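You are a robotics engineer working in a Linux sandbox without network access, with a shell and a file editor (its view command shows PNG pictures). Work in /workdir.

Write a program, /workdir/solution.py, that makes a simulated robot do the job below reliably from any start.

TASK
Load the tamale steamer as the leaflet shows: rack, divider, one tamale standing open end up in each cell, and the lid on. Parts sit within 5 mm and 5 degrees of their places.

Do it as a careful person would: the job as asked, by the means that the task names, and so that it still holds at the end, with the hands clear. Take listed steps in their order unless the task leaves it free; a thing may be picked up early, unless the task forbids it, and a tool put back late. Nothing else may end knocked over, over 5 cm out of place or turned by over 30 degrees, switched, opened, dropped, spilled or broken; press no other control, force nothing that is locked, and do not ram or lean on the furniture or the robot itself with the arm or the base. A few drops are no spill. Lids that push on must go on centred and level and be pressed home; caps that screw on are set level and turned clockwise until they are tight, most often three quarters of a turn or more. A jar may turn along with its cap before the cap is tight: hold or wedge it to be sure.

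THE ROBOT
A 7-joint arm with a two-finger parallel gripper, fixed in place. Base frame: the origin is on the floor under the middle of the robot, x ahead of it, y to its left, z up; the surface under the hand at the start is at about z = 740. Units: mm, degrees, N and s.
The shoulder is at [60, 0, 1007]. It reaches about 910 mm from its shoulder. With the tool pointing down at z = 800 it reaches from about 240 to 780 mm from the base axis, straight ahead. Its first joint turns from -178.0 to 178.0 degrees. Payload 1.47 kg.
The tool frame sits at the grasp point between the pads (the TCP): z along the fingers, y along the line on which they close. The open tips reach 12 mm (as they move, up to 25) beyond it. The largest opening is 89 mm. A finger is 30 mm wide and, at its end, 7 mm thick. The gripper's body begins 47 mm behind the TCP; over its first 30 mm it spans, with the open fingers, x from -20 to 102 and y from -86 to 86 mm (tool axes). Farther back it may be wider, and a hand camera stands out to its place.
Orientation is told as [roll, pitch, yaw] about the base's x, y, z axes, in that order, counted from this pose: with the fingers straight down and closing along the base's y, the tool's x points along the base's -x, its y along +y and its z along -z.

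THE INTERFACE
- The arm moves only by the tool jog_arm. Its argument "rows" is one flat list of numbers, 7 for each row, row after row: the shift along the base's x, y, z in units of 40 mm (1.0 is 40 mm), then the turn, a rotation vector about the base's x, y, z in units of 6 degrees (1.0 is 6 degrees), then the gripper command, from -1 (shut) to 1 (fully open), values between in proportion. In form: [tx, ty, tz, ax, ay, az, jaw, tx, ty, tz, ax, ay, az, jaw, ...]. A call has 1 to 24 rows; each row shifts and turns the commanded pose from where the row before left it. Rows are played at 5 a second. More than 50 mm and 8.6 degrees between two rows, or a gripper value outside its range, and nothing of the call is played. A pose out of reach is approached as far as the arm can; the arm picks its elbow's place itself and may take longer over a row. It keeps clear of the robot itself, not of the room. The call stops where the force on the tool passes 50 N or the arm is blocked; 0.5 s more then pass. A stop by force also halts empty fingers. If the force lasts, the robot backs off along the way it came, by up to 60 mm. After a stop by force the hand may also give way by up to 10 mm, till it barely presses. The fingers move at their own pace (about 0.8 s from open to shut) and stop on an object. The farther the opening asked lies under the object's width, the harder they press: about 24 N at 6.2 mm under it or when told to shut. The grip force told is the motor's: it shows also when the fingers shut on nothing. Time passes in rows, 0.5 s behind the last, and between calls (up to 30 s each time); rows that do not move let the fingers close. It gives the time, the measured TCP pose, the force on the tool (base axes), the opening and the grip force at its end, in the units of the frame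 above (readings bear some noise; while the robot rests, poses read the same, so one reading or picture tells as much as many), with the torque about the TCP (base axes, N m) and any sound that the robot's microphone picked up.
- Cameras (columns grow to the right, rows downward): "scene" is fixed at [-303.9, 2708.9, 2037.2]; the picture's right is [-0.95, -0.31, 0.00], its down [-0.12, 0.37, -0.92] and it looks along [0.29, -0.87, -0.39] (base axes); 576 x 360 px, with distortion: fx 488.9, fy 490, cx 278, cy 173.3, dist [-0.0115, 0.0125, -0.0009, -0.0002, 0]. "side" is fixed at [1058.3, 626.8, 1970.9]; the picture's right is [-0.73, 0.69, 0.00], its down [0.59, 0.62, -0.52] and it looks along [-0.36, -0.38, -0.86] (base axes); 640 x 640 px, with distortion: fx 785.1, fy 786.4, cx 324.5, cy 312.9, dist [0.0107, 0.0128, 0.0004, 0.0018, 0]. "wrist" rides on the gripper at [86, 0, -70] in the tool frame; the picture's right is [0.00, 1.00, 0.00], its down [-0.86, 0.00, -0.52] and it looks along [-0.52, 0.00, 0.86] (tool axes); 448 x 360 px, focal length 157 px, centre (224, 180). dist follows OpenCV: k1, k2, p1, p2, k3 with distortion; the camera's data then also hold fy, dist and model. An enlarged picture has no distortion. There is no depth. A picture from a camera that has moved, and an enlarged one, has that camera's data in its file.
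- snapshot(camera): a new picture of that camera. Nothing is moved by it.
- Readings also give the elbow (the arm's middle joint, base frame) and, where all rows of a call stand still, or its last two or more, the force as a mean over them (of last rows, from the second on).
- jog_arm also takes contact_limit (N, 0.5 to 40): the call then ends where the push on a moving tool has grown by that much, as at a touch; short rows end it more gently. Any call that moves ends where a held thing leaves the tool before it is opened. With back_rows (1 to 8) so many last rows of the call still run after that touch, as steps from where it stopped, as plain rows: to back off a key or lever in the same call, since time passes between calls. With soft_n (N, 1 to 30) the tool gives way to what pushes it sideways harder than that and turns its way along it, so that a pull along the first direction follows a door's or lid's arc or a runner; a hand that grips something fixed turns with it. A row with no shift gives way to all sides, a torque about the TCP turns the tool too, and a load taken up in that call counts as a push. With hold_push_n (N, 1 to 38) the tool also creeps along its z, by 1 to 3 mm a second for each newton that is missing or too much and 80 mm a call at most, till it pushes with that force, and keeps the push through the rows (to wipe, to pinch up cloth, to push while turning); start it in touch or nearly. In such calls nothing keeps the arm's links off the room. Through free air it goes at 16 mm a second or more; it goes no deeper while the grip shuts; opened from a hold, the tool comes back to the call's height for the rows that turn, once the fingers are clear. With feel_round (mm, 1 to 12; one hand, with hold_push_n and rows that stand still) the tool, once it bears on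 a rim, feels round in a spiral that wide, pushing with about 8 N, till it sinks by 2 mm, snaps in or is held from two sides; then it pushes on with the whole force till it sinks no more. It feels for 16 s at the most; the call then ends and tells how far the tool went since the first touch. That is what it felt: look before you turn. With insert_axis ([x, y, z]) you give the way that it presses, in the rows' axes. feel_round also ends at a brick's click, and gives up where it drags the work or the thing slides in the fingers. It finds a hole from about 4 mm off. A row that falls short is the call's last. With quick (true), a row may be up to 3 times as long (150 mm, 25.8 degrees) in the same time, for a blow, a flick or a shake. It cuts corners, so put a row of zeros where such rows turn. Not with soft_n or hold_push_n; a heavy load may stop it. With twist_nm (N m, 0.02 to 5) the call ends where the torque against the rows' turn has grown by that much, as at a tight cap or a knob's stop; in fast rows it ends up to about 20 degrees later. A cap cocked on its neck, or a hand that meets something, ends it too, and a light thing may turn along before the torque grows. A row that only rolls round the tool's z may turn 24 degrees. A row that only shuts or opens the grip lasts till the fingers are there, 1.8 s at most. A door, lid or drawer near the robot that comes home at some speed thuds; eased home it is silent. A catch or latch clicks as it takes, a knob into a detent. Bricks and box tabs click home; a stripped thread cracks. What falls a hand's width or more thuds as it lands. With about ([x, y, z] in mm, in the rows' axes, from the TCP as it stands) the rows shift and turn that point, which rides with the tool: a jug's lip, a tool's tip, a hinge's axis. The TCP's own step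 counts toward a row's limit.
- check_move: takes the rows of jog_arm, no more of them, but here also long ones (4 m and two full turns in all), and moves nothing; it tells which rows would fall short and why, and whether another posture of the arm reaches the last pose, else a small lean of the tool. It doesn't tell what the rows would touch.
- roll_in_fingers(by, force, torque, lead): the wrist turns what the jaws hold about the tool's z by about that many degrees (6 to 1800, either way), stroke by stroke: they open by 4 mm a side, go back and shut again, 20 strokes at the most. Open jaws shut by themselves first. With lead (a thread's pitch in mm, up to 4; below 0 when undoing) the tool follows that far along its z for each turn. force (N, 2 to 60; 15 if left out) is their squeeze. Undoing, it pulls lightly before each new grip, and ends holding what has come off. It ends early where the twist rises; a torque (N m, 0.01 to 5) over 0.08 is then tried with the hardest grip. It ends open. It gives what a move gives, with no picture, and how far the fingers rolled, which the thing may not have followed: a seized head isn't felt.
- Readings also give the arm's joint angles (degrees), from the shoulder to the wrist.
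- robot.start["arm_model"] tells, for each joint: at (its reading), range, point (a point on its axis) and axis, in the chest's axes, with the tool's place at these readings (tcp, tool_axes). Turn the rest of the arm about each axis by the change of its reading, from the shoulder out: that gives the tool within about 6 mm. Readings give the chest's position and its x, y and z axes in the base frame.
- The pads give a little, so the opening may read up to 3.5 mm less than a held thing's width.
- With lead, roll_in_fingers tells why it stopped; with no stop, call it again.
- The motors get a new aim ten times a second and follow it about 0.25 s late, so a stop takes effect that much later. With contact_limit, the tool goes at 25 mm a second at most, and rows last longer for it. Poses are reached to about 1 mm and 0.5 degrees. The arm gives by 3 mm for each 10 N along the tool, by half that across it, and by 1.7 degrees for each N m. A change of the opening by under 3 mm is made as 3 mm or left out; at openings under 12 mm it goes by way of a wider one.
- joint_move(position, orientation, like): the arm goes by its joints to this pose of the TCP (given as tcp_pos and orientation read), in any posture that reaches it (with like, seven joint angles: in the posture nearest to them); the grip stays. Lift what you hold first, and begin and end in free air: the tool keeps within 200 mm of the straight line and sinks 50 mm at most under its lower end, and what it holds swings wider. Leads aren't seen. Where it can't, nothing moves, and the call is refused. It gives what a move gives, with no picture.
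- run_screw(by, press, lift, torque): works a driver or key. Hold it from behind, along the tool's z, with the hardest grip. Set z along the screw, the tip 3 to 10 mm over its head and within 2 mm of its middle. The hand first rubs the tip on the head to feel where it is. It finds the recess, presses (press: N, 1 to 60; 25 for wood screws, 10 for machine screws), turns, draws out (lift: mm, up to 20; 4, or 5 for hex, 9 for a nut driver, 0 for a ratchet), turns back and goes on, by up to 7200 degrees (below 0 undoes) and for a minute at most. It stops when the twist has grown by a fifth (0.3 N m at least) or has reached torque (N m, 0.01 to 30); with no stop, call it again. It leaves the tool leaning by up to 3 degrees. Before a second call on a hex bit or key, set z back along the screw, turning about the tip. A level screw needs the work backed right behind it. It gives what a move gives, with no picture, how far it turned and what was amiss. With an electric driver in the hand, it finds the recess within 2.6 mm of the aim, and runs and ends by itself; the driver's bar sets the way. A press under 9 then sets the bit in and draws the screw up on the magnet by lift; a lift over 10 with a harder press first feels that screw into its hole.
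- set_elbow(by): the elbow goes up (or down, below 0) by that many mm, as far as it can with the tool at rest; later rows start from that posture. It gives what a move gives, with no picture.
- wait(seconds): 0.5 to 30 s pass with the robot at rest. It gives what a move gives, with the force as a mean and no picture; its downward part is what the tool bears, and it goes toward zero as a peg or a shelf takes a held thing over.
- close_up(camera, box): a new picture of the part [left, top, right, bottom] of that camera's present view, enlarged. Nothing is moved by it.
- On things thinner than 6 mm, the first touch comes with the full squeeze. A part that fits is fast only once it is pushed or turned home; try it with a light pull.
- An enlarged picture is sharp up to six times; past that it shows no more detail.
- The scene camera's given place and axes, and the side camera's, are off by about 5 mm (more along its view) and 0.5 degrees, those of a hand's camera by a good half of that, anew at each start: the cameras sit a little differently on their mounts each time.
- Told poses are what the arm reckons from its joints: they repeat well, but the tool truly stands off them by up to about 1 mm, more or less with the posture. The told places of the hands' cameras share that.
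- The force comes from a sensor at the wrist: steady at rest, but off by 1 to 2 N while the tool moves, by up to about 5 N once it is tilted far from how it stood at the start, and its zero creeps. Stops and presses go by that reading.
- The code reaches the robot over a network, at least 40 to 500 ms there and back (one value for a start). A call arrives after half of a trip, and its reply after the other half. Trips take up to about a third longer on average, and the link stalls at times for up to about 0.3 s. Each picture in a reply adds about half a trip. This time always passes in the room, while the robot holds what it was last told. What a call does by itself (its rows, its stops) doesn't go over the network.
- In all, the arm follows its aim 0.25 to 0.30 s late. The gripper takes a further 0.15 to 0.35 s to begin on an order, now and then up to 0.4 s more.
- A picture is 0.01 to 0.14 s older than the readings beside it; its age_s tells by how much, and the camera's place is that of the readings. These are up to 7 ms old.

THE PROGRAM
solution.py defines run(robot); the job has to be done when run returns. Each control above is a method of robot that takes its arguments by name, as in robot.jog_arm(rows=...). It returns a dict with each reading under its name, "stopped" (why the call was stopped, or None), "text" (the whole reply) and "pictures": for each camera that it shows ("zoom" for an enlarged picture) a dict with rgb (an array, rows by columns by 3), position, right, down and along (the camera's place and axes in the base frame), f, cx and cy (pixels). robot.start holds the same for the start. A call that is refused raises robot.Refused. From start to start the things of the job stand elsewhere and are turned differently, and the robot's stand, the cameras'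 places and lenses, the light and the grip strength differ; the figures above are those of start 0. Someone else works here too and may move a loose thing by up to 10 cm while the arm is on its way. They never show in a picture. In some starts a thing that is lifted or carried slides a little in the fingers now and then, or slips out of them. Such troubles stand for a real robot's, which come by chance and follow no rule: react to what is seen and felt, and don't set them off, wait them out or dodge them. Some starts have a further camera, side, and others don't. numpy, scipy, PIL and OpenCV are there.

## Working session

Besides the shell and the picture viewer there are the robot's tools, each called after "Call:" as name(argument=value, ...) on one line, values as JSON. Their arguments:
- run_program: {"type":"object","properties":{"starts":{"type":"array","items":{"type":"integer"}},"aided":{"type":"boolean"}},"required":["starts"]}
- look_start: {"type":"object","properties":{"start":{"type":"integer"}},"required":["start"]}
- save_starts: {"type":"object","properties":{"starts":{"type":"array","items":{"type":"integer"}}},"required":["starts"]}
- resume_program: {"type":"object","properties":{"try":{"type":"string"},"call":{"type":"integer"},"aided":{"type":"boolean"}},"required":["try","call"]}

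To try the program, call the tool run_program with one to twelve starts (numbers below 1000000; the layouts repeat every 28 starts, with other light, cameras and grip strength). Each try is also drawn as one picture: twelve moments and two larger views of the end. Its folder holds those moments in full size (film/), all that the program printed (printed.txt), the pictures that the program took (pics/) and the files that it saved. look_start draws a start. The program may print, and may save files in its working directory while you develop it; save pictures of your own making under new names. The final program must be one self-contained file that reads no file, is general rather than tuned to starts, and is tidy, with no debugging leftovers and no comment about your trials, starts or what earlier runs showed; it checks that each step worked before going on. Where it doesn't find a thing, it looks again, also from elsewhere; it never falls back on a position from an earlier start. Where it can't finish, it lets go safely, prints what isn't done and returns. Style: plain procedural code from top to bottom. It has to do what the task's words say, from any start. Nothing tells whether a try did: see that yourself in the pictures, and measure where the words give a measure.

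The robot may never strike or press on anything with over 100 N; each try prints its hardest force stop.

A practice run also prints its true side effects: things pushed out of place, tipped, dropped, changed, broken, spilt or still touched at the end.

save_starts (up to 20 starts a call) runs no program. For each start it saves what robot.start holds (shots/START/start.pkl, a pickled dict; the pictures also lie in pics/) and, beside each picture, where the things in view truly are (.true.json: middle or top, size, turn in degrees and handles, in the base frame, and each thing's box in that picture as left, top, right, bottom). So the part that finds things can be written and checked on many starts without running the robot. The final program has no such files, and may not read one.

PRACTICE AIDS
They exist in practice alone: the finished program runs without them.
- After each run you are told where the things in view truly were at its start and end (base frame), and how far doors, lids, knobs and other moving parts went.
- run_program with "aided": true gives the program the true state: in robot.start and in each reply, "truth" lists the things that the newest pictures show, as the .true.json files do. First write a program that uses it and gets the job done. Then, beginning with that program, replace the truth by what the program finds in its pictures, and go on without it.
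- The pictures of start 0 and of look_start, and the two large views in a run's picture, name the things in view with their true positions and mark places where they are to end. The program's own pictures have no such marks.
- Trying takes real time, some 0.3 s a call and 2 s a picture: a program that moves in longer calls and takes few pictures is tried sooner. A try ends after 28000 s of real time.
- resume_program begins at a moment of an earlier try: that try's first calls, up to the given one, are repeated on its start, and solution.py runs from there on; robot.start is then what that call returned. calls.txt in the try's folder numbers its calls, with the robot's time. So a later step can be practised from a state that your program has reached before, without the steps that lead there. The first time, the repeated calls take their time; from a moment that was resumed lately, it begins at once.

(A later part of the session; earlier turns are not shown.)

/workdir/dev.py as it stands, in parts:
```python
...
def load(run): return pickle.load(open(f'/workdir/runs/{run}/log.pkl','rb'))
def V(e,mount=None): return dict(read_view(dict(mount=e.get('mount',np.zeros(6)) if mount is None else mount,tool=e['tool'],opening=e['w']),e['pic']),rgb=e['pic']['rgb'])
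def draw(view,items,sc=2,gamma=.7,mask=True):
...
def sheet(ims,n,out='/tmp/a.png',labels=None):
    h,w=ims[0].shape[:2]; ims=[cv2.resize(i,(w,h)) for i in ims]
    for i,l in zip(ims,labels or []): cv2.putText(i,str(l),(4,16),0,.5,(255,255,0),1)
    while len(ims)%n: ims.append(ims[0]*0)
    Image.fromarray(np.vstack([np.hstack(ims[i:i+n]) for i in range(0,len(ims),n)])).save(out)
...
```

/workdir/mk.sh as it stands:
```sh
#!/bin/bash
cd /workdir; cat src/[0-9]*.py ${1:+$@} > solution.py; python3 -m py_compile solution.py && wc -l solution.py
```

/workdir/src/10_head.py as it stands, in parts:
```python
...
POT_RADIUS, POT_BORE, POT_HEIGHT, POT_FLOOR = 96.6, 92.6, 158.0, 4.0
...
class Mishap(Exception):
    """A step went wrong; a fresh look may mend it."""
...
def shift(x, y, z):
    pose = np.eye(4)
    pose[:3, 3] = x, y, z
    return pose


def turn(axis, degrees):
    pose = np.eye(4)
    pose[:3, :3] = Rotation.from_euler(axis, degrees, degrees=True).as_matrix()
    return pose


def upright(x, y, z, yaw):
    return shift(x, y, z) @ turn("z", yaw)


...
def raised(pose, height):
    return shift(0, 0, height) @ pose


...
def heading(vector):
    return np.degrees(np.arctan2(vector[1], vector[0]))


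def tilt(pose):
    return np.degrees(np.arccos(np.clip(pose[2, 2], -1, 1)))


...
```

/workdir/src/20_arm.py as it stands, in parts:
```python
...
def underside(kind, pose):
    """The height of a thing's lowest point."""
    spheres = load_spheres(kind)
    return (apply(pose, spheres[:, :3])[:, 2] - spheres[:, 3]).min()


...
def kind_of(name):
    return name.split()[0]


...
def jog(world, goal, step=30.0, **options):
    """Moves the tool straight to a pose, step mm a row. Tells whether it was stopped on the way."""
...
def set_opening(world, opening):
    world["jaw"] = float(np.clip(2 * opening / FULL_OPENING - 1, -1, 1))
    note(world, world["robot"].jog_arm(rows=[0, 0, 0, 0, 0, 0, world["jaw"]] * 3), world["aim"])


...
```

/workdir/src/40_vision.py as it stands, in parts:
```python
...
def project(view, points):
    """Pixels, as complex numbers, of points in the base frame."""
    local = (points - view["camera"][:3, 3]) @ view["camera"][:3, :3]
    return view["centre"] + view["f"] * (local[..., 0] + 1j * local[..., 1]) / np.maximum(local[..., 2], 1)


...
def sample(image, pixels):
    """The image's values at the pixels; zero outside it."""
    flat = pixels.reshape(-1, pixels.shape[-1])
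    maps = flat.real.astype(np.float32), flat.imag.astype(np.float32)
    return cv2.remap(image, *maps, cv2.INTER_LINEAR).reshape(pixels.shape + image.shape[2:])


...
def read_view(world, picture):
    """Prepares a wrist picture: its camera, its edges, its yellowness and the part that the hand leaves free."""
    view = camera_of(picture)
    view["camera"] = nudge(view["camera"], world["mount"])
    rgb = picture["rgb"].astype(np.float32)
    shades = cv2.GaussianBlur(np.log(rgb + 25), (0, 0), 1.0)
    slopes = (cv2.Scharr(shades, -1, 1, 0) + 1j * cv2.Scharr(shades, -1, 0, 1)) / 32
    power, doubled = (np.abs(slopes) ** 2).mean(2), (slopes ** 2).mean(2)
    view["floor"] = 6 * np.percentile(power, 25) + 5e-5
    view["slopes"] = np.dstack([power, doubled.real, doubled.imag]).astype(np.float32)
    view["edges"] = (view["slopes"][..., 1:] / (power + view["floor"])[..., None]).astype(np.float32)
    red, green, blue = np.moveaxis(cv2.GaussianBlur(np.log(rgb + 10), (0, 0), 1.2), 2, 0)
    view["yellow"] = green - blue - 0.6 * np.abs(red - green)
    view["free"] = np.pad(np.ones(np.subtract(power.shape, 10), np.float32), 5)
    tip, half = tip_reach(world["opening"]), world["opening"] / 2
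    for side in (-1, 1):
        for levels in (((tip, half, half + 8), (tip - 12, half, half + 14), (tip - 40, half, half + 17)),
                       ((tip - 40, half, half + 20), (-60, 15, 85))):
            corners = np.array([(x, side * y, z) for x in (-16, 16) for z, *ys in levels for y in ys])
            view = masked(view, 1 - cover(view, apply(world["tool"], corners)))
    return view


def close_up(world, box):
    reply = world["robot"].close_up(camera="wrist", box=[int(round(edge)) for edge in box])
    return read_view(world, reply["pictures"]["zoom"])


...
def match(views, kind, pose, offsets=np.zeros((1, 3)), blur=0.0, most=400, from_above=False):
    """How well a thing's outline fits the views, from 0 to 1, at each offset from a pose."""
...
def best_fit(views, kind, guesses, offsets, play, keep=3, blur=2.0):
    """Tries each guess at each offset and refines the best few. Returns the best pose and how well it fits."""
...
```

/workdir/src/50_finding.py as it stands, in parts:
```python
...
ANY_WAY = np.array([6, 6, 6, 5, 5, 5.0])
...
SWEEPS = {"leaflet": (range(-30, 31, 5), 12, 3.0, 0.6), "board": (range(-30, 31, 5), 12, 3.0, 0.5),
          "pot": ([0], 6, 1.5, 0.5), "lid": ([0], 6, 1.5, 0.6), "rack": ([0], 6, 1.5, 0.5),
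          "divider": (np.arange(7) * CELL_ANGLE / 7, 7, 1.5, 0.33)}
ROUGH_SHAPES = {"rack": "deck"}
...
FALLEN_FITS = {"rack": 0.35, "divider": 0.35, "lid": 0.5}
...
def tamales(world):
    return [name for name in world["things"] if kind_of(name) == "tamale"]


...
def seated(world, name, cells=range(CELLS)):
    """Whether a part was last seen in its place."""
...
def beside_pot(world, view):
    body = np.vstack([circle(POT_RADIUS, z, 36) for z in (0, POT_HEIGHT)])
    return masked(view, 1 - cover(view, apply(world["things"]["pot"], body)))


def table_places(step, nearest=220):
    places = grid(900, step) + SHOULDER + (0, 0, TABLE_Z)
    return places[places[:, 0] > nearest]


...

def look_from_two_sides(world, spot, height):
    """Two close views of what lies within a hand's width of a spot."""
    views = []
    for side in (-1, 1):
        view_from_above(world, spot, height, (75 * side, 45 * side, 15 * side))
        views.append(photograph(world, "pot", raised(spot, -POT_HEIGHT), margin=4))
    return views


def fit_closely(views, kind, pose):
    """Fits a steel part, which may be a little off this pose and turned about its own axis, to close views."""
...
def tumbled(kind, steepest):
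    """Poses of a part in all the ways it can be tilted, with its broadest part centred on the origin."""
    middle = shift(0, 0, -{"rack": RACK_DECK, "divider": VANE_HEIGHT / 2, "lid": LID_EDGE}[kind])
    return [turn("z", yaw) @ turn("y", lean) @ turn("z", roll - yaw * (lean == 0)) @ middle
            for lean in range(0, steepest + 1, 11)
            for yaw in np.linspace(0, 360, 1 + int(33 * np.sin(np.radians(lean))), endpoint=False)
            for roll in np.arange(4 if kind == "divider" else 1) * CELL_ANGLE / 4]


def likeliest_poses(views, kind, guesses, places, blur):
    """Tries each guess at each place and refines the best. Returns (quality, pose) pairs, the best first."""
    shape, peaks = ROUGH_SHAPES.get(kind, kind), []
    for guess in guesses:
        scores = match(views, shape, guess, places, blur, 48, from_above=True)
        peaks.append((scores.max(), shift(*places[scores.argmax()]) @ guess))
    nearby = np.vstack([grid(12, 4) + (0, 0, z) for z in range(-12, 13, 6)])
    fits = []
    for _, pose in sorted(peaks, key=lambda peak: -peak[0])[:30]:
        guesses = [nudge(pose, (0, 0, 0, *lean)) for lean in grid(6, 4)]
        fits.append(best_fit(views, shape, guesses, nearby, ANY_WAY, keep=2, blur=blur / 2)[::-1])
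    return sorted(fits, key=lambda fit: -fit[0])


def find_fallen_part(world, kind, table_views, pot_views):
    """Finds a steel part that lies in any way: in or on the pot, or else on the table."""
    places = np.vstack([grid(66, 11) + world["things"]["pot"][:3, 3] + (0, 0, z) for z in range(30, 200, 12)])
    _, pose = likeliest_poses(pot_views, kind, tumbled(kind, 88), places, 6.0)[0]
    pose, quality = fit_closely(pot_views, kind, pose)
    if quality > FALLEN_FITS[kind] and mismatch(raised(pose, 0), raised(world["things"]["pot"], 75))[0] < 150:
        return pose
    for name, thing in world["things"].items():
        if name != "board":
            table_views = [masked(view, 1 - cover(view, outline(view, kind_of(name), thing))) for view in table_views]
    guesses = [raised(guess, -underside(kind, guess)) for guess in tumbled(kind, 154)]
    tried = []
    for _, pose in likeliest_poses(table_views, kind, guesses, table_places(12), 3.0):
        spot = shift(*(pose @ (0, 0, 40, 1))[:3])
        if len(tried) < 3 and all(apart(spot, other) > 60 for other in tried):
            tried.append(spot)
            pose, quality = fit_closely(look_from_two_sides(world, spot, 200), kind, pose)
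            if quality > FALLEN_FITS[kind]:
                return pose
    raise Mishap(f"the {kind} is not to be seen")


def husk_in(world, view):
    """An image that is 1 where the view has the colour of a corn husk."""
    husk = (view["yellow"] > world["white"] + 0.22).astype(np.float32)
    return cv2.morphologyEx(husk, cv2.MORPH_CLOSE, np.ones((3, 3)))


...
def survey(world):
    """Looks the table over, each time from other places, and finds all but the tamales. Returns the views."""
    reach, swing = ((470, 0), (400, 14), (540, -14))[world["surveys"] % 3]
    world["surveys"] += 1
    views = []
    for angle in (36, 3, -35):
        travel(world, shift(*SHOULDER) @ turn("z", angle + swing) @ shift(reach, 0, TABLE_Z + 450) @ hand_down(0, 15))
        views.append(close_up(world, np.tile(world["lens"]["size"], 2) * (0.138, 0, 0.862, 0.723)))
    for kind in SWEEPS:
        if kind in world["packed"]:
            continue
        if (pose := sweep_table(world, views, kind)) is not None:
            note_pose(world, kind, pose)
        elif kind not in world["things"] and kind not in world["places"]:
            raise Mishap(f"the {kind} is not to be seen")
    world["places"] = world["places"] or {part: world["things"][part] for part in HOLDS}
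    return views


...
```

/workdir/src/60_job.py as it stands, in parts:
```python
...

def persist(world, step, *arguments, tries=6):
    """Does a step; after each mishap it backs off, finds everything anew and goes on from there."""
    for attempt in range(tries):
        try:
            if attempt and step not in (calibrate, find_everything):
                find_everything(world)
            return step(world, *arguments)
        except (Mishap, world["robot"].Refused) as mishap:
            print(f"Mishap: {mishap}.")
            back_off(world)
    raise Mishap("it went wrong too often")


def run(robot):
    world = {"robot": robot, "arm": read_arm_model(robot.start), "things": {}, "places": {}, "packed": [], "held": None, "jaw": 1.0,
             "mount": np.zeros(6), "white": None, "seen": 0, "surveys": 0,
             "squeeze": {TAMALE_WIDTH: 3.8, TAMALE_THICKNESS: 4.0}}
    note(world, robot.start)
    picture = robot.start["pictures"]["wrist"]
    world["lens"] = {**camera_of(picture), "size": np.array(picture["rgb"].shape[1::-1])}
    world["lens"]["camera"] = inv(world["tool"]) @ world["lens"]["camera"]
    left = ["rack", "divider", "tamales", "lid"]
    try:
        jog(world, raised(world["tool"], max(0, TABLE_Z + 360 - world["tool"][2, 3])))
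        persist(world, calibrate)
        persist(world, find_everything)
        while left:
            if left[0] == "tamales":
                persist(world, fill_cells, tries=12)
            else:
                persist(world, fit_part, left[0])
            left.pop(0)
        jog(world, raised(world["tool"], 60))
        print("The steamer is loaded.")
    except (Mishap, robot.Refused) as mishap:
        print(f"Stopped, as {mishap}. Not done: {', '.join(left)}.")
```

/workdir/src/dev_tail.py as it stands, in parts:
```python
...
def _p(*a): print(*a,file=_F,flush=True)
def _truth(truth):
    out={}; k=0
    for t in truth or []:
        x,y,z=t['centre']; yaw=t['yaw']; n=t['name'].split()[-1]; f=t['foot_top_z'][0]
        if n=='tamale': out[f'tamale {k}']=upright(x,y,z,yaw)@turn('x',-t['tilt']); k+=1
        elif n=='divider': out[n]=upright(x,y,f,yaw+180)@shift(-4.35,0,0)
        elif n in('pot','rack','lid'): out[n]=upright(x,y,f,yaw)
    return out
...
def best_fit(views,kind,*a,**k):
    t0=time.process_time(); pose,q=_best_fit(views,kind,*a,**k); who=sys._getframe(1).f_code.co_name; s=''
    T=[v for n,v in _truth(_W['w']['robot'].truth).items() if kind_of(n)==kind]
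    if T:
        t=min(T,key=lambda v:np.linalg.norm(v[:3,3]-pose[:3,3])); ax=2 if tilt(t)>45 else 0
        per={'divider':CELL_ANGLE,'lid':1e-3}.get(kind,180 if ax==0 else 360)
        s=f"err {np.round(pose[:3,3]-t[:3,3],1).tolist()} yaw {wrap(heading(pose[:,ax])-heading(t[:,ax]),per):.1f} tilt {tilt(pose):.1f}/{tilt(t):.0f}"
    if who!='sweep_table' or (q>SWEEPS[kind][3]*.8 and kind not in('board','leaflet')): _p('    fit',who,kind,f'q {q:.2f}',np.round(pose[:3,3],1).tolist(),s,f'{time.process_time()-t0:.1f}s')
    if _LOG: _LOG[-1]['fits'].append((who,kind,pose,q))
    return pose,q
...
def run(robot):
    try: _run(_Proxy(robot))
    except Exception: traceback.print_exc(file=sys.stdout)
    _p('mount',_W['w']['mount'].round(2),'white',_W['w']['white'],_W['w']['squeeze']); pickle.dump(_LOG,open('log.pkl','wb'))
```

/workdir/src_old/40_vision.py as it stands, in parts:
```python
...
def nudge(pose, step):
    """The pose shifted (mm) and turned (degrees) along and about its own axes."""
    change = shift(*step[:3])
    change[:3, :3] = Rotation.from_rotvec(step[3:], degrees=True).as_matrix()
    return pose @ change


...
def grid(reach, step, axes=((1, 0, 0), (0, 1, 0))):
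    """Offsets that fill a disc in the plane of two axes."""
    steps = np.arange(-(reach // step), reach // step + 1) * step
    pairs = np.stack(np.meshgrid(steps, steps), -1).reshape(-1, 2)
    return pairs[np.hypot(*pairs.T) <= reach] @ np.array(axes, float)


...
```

```bash
cd /workdir && python3 - <<'E'
p='src/40_vision.py'; s=open(p).read()
s=s.replace('''    shades = cv2.GaussianBlur(np.log(rgb + 25), (0, 0), 1.0)
''','''    shades = view["shades"] = cv2.GaussianBlur(np.log(rgb + 25), (0, 0), 1.0)
''')
s=s.replace('''def close_up(world, box):''','''def only_new_edges(view):
    """The view without the edges that the first picture from the same place had as well."""
    before = view["first shades"]
    shades, kernel = view["shades"] - np.median(view["shades"] - before, (0, 1)), np.ones((5, 5), np.uint8)
    change = np.maximum(shades - cv2.dilate(before, kernel), cv2.erode(before, kernel) - shades).max(2)
    new = cv2.dilate((change > 0.15).astype(np.float32), np.ones((7, 7), np.uint8))
    return {**view, "edges": view["edges"] * new[..., None], "layers": {}}


def close_up(world, box):''')
open(p,'w').write(s)
p='src/50_finding.py'; s=open(p).read()
a=s.index('    for name, thing in world["things"].items():\n        if name != "board":'); b=s.index('    guesses = [raised(guess, -underside')
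s=s[:a]+'''    table_views = [only_new_edges(view) for view in table_views]
'''+s[b:]
s=s.replace('''    reach, swing = ((470, 0), (400, 14), (540, -14))[world["surveys"] % 3]''','''    reach, swing = ((500, -8), (420, 8))[world["surveys"] % 2]''')
s=s.replace('''(0.138, 0, 0.862, 0.723)))
''','''(0.138, 0, 0.862, 0.723)))
        views[-1]["first shades"] = world["first shades"].setdefault((reach, angle), views[-1]["shades"])
''')
s=s.replace('''Looks the table over, each time from other places, and finds''','''Looks the table over, from other places than the last time, and finds''')
open(p,'w').write(s)
p='src/60_job.py'; s=open(p).read()
s=s.replace('"surveys": 0,','"surveys": 0, "first shades": {},')
open(p,'w').write(s)
E
cat > /tmp/t.py <<'E'
exec(open('/workdir/dev.py').read())
L=load('014_start2'); idx=[i for i,e in enumerate(L) if e['tag'].startswith('survey')]; ims=[]
for j in (9,12):
    E=[L[i] for i in idx[j:j+3]]; views=[V(e) for e in E]; w=dict(things=dict(E[0]['things']),white=E[0]['white'])
    for v,i in zip(views,idx[j-9:]): v['first shades']=V(L[i])['shades']
    tv=[only_new_edges(beside_pot(w,v)) for v in views]
    t0=time.time(); G=[raised(g,-underside('rack',g)) for g in tumbled('rack',154)]
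    F=likeliest_poses(tv,'rack',G,table_places(12),3.0); print(len(G),len(table_places(12)),time.time()-t0)
    for q,p in F[:3]+F[10:30:6]: print(round(q,2),(p@(0,0,74,1))[:3].round(),round(tilt(p)),round(heading(p[:,2])))
    for v in tv: v['rgb']=(v['rgb']*(.4+.6*(np.abs(v['edges']).sum(2)>0))[...,None]).astype(np.uint8)
    ims+=[draw(v,[('deck',F[0][1])],sc=1,mask=False) for v in tv]
sheet(ims,3)
E
python3 /tmp/t.py
```

```text
341 6822 11.449139595031738
0.67 [ 522. -345.  789.] 125 111
0.66 [ 522. -345.  791.] 125 111
0.66 [ 522. -345.  790.] 125 111
0.29 [ 499. -353.  858.] 70 -163
0.24 [ 608. -396.  779.] 121 30
0.21 [ 579. -388.  813.] 154 61
0.19 [ 555. -385.  791.] 114 -8
341 6822 11.6160306930542
0.53 [ 688. -595.  853.] 50 -90
0.52 [ 690. -590.  839.] 48 -80
0.5 [ 520. -336.  801.] 104 109
0.39 [ 484. -382.  833.] 83 -164
0.36 [ 587. -333.  824.] 107 23
0.3 [ 697. -597.  858.] 52 -98
0.24 [ 508. -288.  814.] 93 110
```

View /tmp/a.png

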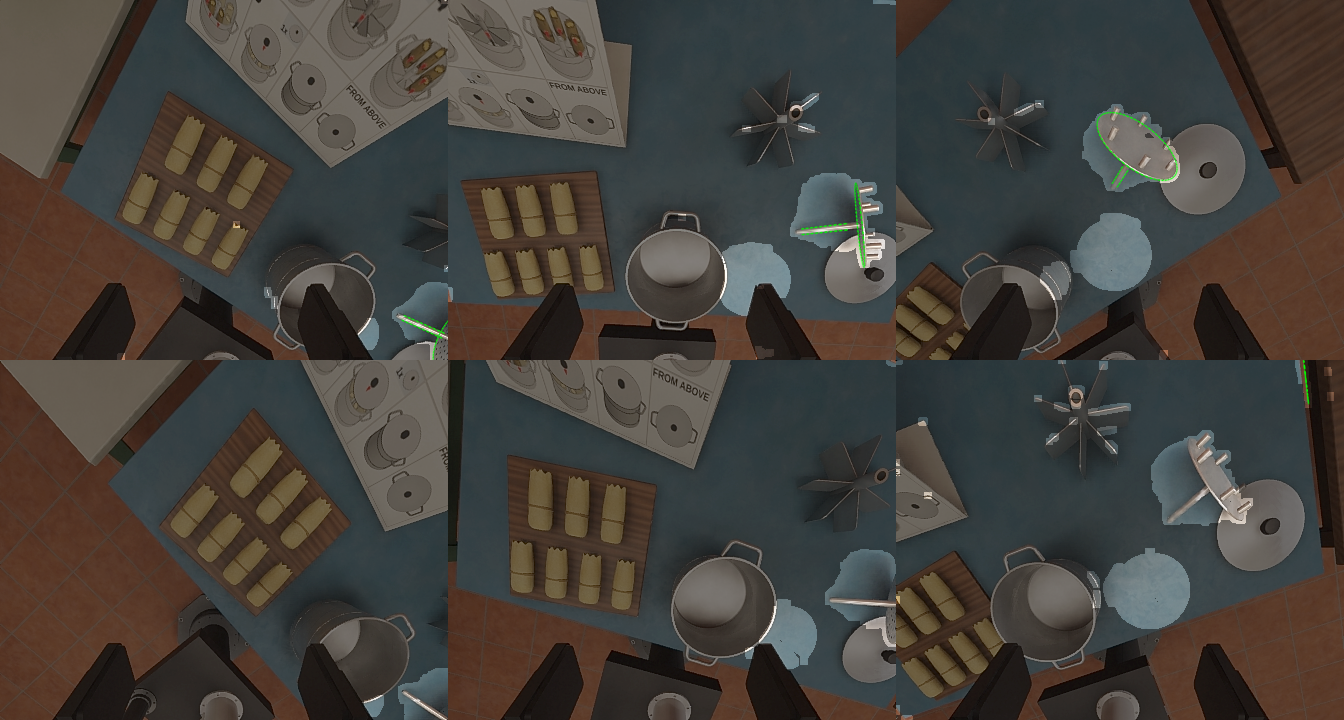

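```bash
cd /workdir && python3 - <<'E'
p='src/40_vision.py'; s=open(p).read()
a=s.index('def only_new_edges'); b=s.index('def close_up')
s=s[:a]+'''def new_edges(view):
    """An image of the edges that the first picture from the same place did not have."""
    before, kernel = view["first shades"], np.ones((5, 5), np.uint8)
    shades = view["shades"] - np.median(view["shades"] - before, (0, 1))
    change = np.maximum(shades - cv2.dilate(before, kernel), cv2.erode(before, kernel) - shades).max(2)
    changed = cv2.morphologyEx((change > 0.12).astype(np.float32), cv2.MORPH_OPEN, kernel[:3, :3])
    return np.linalg.norm(view["edges"], axis=2) ** 2 * cv2.dilate(changed, kernel)


'''+s[b:]
open(p,'w').write(s)
p='src/50_finding.py'; s=open(p).read()
a=s.index('def likeliest_poses'); b=s.index('def husk_in')
s=s[:a]+'''def search_poses(views, kind, guesses, places):
    """Tries each guess at each place and refines the likeliest. Returns the best pose and how well it fits."""
    shape, peaks = ROUGH_SHAPES.get(kind, kind), []
    blur = 4 * views[0]["f"] / np.linalg.norm(places.mean(0) - views[0]["camera"][:3, 3])
    for guess in guesses:
        scores = match(views, shape, guess, places, blur, 64, from_above=True)
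        peaks.append((scores.max(), shift(*places[scores.argmax()]) @ guess))
    nearby = np.vstack([grid(9, 3) + (0, 0, z) for z in range(-12, 13, 4)])
    fits = [best_fit(views, shape, [nudge(pose, (0, 0, 0, *lean)) for lean in grid(6, 4)], nearby, ANY_WAY, 2, blur / 2)
            for _, pose in sorted(peaks, key=lambda peak: -peak[0])[:25]]
    return fit_closely(views, kind, max(fits, key=lambda fit: fit[1])[0])


def find_fallen_part(world, kind, table_views, pot_views):
    """Finds a steel part that lies in any way: in or on the pot, or else where the table has most changed."""
    places = np.vstack([grid(66, 10) + world["things"]["pot"][:3, 3] + (0, 0, z) for z in range(30, 200, 11)])
    pose, quality = search_poses(pot_views, kind, tumbled(kind, 88), places)
    places, edges, showing = table_places(10), 0, 0.3
    for view in table_views:
        layers = cv2.GaussianBlur(np.dstack([new_edges(view) * view["free"], view["free"]]), (0, 0), 16)
        values = sample(layers, project(view, places + (0, 0, 60)))
        edges, showing = edges + values[:, 0], showing + values[:, 1]
    for _ in range(3):
        if quality > FALLEN_FITS[kind]:
            break
        spot = places[np.argmax(edges / showing)]
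        edges[np.linalg.norm(places - spot, axis=1) < 130] = 0
        views = look_from_two_sides(world, raised(shift(*spot), 60), 220, margin=25)
        guesses = [raised(guess, -underside(kind, guess)) for guess in tumbled(kind, 154)]
        pose, quality = search_poses(views, kind, guesses, spot + grid(110, 9))
    if quality <= FALLEN_FITS[kind]:
        raise Mishap(f"the {kind} is not to be seen")
    return pose


'''+s[b:]
s=s.replace("def look_from_two_sides(world, spot, height):","def look_from_two_sides(world, spot, height, margin=4):").replace("raised(spot, -POT_HEIGHT), margin=4))","raised(spot, -POT_HEIGHT), margin))")
s=s.replace('turn("z", roll - yaw * (lean == 0))','turn("z", roll)')
open(p,'w').write(s)

p='src/dev_tail.py'; s=open(p).read()
s=s.replace('''    T=[v for n,v in _truth(_W['w']['robot'].truth).items() if kind_of(n)==kind]
    if T:''','''    T=[v for n,v in _truth(_W['w']['robot'].truth).items() if kind_of(n)==kind.replace('deck','rack')]
    if T:''')
s=s.replace("""if who!='sweep_table' or (q>SWEEPS[kind][3]*.8 and kind not in('board','leaflet')):""","""if who!='search_poses' and (who!='sweep_table' or (q>.35 and kind not in('board','leaflet'))):""")
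s=s.replace('''        elif n=='divider': out[n]=upright(x,y,f,yaw+180)@shift(-4.35,0,0)''','''        elif t['tilt']>8 and n in('rack','divider','lid'): out[n]=upright(x,y,z,yaw)@turn('x',-t['tilt'])@shift(0,0,-t['size'][2]/2)
        elif n=='divider': out[n]=upright(x,y,f,yaw+180)@shift(-4.35,0,0)''')
open(p,'w').write(s)
open('src/dev_drop.py','w').write('''
_come=come_alongside
def come_alongside(world,tool):
    _come(world,tool); kind=kind_of(world['held'])
    if not _W.get('drops'):
        if 'drops' in _W and STOP(world): _p('STOP'); raise KeyError('dev stop')
        _W.setdefault('drops',list(DROPS[int(abs(world['things']['pot'][1,3])*7+world['things']['pot'][0,3]//40)%len(DROPS)] if isinstance(DROPS[0],list) else DROPS))
    if _W['drops'] and _W['drops'][0][0]==kind and sum(seated(world,n) for n in tamales(world))>=(_W['drops'][0][2:] or [0])[0]:
        d=_W['drops'].pop(0)[1]; d=np.random.uniform(*d) if isinstance(d,tuple) else d
        c=world['things']['pot'][:2,3]; g=world['aim'].copy(); u=g[:2,3]-c; g[:2,3]=c+u/np.linalg.norm(u)*d
        jog(world,g,30); _p('DROP',kind,round(d)); print('DROP',kind,round(d)); world['held']=None; set_opening(world,world['width']+8); set_opening(world,world['width']+8); raise Mishap('dropped')
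''')
E
sed -i 's/except Exception: traceback.print_exc(file=sys.stdout)/except KeyError as e: print(e) if "dev stop" in str(e) else traceback.print_exc(file=sys.stdout)\n    except Exception: traceback.print_exc(file=sys.stdout)/' src/dev_tail.py
cat > /tmp/d.py <<'E'
DROPS=[('rack',(100,170)),('rack',(25,90)),('divider',(100,160)),('divider',(25,90))]
STOP=lambda w: w['held'].startswith('tamale')
E
sed -i 's/def persist(world, step, \*arguments, tries=6)/def persist(world, step, *arguments, tries=7)/' src/60_job.py
./mk.sh src/dev_tail.py /tmp/d.py src/dev_drop.py
```

```text
1445 solution.py
```

Call:
run_program(starts=[4,6,7,9], aided=true)

```text
start 4: the program ran to its end; ended at 240 s after 131 calls; force stops 0; side effects: none; picture: runs/015_start4/film.png
truly, at the start (base frame, mm): steamer pot middle [485.0, 129.0, 819.0], turned 5.0 degrees; steamer rack middle [437.0, -164.0, 814.0], turned 6.0 degrees; steamer divider middle [730.0, -115.0, 796.0], turned 157.0 degrees; husk tamale middle [438.0, 560.0, 768.0], turned -98.0 degrees; husk tamale middle [428.0, 483.0, 768.0], turned -98.0 degrees; husk tamale middle [418.0, 405.0, 768.0], turned -98.0 degrees; husk tamale middle [408.0, 328.0, 768.0], turned -98.0 degrees; husk tamale middle [580.0, 502.0, 768.0], turned -98.0 degrees; husk tamale middle [570.0, 425.0, 768.0], turned -98.0 degrees; husk tamale middle [560.0, 347.0, 768.0], turned -98.0 degrees; steamer lid middle [424.0, -421.0, 766.0], turned 103.0 degrees
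truly, at the end (base frame, mm): steamer pot middle [485.0, 129.0, 819.0], turned 5.0 degrees; steamer rack middle [578.0, -134.0, 786.0], turned 25.0 degrees; steamer divider middle [730.0, -115.0, 796.0], turned 157.0 degrees; husk tamale middle [438.0, 560.0, 768.0], turned -98.0 degrees; husk tamale middle [428.0, 483.0, 768.0], turned -98.0 degrees; husk tamale middle [418.0, 405.0, 768.0], turned -98.0 degrees; husk tamale middle [408.0, 328.0, 768.0], turned -98.0 degrees; husk tamale middle [580.0, 502.0, 768.0], turned -98.0 degrees; husk tamale middle [570.0, 425.0, 768.0], turned -98.0 degrees; husk tamale middle [560.0, 347.0, 768.0], turned -98.0 degrees; steamer lid middle [424.0, -421.0, 766.0], turned 103.0 degrees; tamale board middle [497.0, 434.0, 746.0], turned -98.0 degrees
DROP rack 100
Mishap: dropped.
Mishap: the rack is not where it should be.
Mishap: the rack can't be taken as it lies.
Mishap: the rack can't be taken as it lies.
Mishap: the rack can't be taken as it lies.
Mishap: the rack can't be taken as it lies.
Mishap: the rack can't be taken as it lies.
Stopped, as it went wrong too often. Not done: rack, divider, tamales, lid.

start 6: the program ran to its end; ended at 271 s after 143 calls; force stops 0; side effects: steamer rack on the floor; picture: runs/015_start6/film.png
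truly, at the start (base frame, mm): steamer pot middle [493.0, 49.0, 819.0], turned -5.0 degrees; steamer rack middle [398.0, -212.0, 814.0], turned 15.0 degrees; steamer divider middle [643.0, -170.0, 796.0], turned -175.0 degrees; husk tamale middle [424.0, 465.0, 768.0], turned -91.0 degrees; husk tamale middle [423.0, 387.0, 768.0], turned -91.0 degrees; husk tamale middle [421.0, 309.0, 768.0], turned -91.0 degrees; husk tamale middle [420.0, 231.0, 768.0], turned -91.0 degrees; husk tamale middle [571.0, 424.0, 768.0], turned -91.0 degrees; husk tamale middle [570.0, 346.0, 768.0], turned -91.0 degrees; husk tamale middle [569.0, 268.0, 768.0], turned -91.0 degrees; steamer lid middle [491.0, -481.0, 766.0], turned 4.0 degrees
truly, at the end (base frame, mm): steamer pot middle [493.0, 49.0, 819.0], turned -5.0 degrees; steamer divider middle [643.0, -169.0, 796.0], turned -176.0 degrees; husk tamale middle [424.0, 465.0, 768.0], turned -91.0 degrees; husk tamale middle [423.0, 387.0, 768.0], turned -91.0 degrees; husk tamale middle [421.0, 309.0, 768.0], turned -91.0 degrees; husk tamale middle [420.0, 231.0, 768.0], turned -91.0 degrees; husk tamale middle [571.0, 424.0, 768.0], turned -91.0 degrees; husk tamale middle [570.0, 346.0, 768.0], turned -91.0 degrees; husk tamale middle [569.0, 268.0, 768.0], turned -91.0 degrees; steamer lid middle [491.0, -481.0, 766.0], turned 4.0 degrees; tamale board middle [497.0, 347.0, 746.0], turned -91.0 degrees
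DROP rack 149
Mishap: dropped.
Mishap: the rack is not where it should be.
Mishap: the rack is not where it should be.
Mishap: the rack can't be taken as it lies.
Mishap: the rack can't be taken as it lies.
Mishap: the rack can't be taken as it lies.
Mishap: the rack is not where it should be.
Stopped, as it went wrong too often. Not done: rack, divider, tamales, lid.

start 7: the program ran to its end; ended at 405 s after 161 calls; force stops 0; side effects: none; picture: runs/015_start7/film.png
truly, at the start (base frame, mm): steamer pot middle [494.0, -6.0, 819.0], turned 1.0 degrees; steamer rack middle [374.0, -229.0, 814.0], turned -90.0 degrees; steamer divider middle [654.0, -217.0, 796.0], turned -89.0 degrees; husk tamale middle [388.0, 330.0, 768.0], turned -80.0 degrees; husk tamale middle [402.0, 254.0, 768.0], turned -80.0 degrees; husk tamale middle [416.0, 177.0, 768.0], turned -80.0 degrees; husk tamale middle [527.0, 395.0, 768.0], turned -80.0 degrees; husk tamale middle [541.0, 319.0, 768.0], turned -80.0 degrees; husk tamale middle [555.0, 242.0, 768.0], turned -80.0 degrees; steamer lid middle [447.0, -464.0, 766.0], turned -176.0 degrees
truly, at the end (base frame, mm): steamer pot middle [494.0, -6.0, 819.0], turned 1.0 degrees; steamer rack middle [428.0, -237.0, 786.0], turned -62.0 degrees; steamer divider middle [655.0, -224.0, 796.0], turned -84.0 degrees; husk tamale middle [374.0, 407.0, 768.0], turned -80.0 degrees; husk tamale middle [388.0, 330.0, 768.0], turned -80.0 degrees; husk tamale middle [402.0, 254.0, 768.0], turned -80.0 degrees; husk tamale middle [416.0, 177.0, 768.0], turned -80.0 degrees; husk tamale middle [527.0, 395.0, 768.0], turned -80.0 degrees; husk tamale middle [541.0, 319.0, 768.0], turned -80.0 degrees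; husk tamale middle [555.0, 242.0, 768.0], turned -80.0 degrees; steamer lid middle [447.0, -464.0, 766.0], turned -176.0 degrees; tamale board middle [469.0, 306.0, 746.0], turned -80.0 degrees
DROP rack 146
Mishap: dropped.
Mishap: the rack is not to be seen.
Mishap: the rack is not where it should be.
Mishap: the rack is not where it should be.
Mishap: the rack is not where it should be.
Mishap: the rack can't be taken as it lies.
Mishap: the rack is not where it should be.
Stopped, as it went wrong too often. Not done: rack, divider, tamales, lid.

start 9: the program ran to its end; ended at 255 s after 135 calls; force stops 0; side effects: none; picture: runs/015_start9/film.png
truly, at the start (base frame, mm): steamer pot middle [584.0, -2.0, 819.0], turned 4.0 degrees; steamer rack middle [465.0, -261.0, 814.0], turned -84.0 degrees; steamer divider middle [752.0, -286.0, 796.0], turned 62.0 degrees; husk tamale middle [411.0, 415.0, 768.0], turned -89.0 degrees; husk tamale middle [413.0, 337.0, 768.0], turned -89.0 degrees; husk tamale middle [414.0, 259.0, 768.0], turned -89.0 degrees; husk tamale middle [415.0, 181.0, 768.0], turned -89.0 degrees; husk tamale middle [560.0, 378.0, 768.0], turned -89.0 degrees; husk tamale middle [561.0, 300.0, 768.0], turned -89.0 degrees; husk tamale middle [562.0, 222.0, 768.0], turned -89.0 degrees; steamer lid middle [509.0, -493.0, 766.0], turned 87.0 degrees; tamale board middle [488.0, 299.0, 746.0], turned -89.0 degrees
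truly, at the end (base frame, mm): steamer pot middle [584.0, -1.0, 819.0], turned 4.0 degrees; steamer rack middle [680.0, -219.0, 786.0], turned 47.0 degrees; husk tamale middle [411.0, 415.0, 768.0], turned -89.0 degrees; husk tamale middle [413.0, 337.0, 768.0], turned -89.0 degrees; husk tamale middle [414.0, 259.0, 768.0], turned -89.0 degrees; husk tamale middle [415.0, 181.0, 768.0], turned -89.0 degrees; husk tamale middle [560.0, 378.0, 768.0], turned -89.0 degrees; husk tamale middle [561.0, 300.0, 768.0], turned -89.0 degrees; husk tamale middle [562.0, 222.0, 768.0], turned -89.0 degrees; steamer lid middle [509.0, -493.0, 766.0], turned 87.0 degrees; tamale board middle [488.0, 299.0, 746.0], turned -89.0 degrees
DROP rack 112
Mishap: dropped.
Mishap: the rack is not where it should be.
Mishap: the rack is not where it should be.
Mishap: the rack can't be taken as it lies.
Mishap: the rack is not where it should be.
Mishap: the rack is not where it should be.
Mishap: the rack is not where it should be.
Stopped, as it went wrong too often. Not done: rack, divider, tamales, lid.
```

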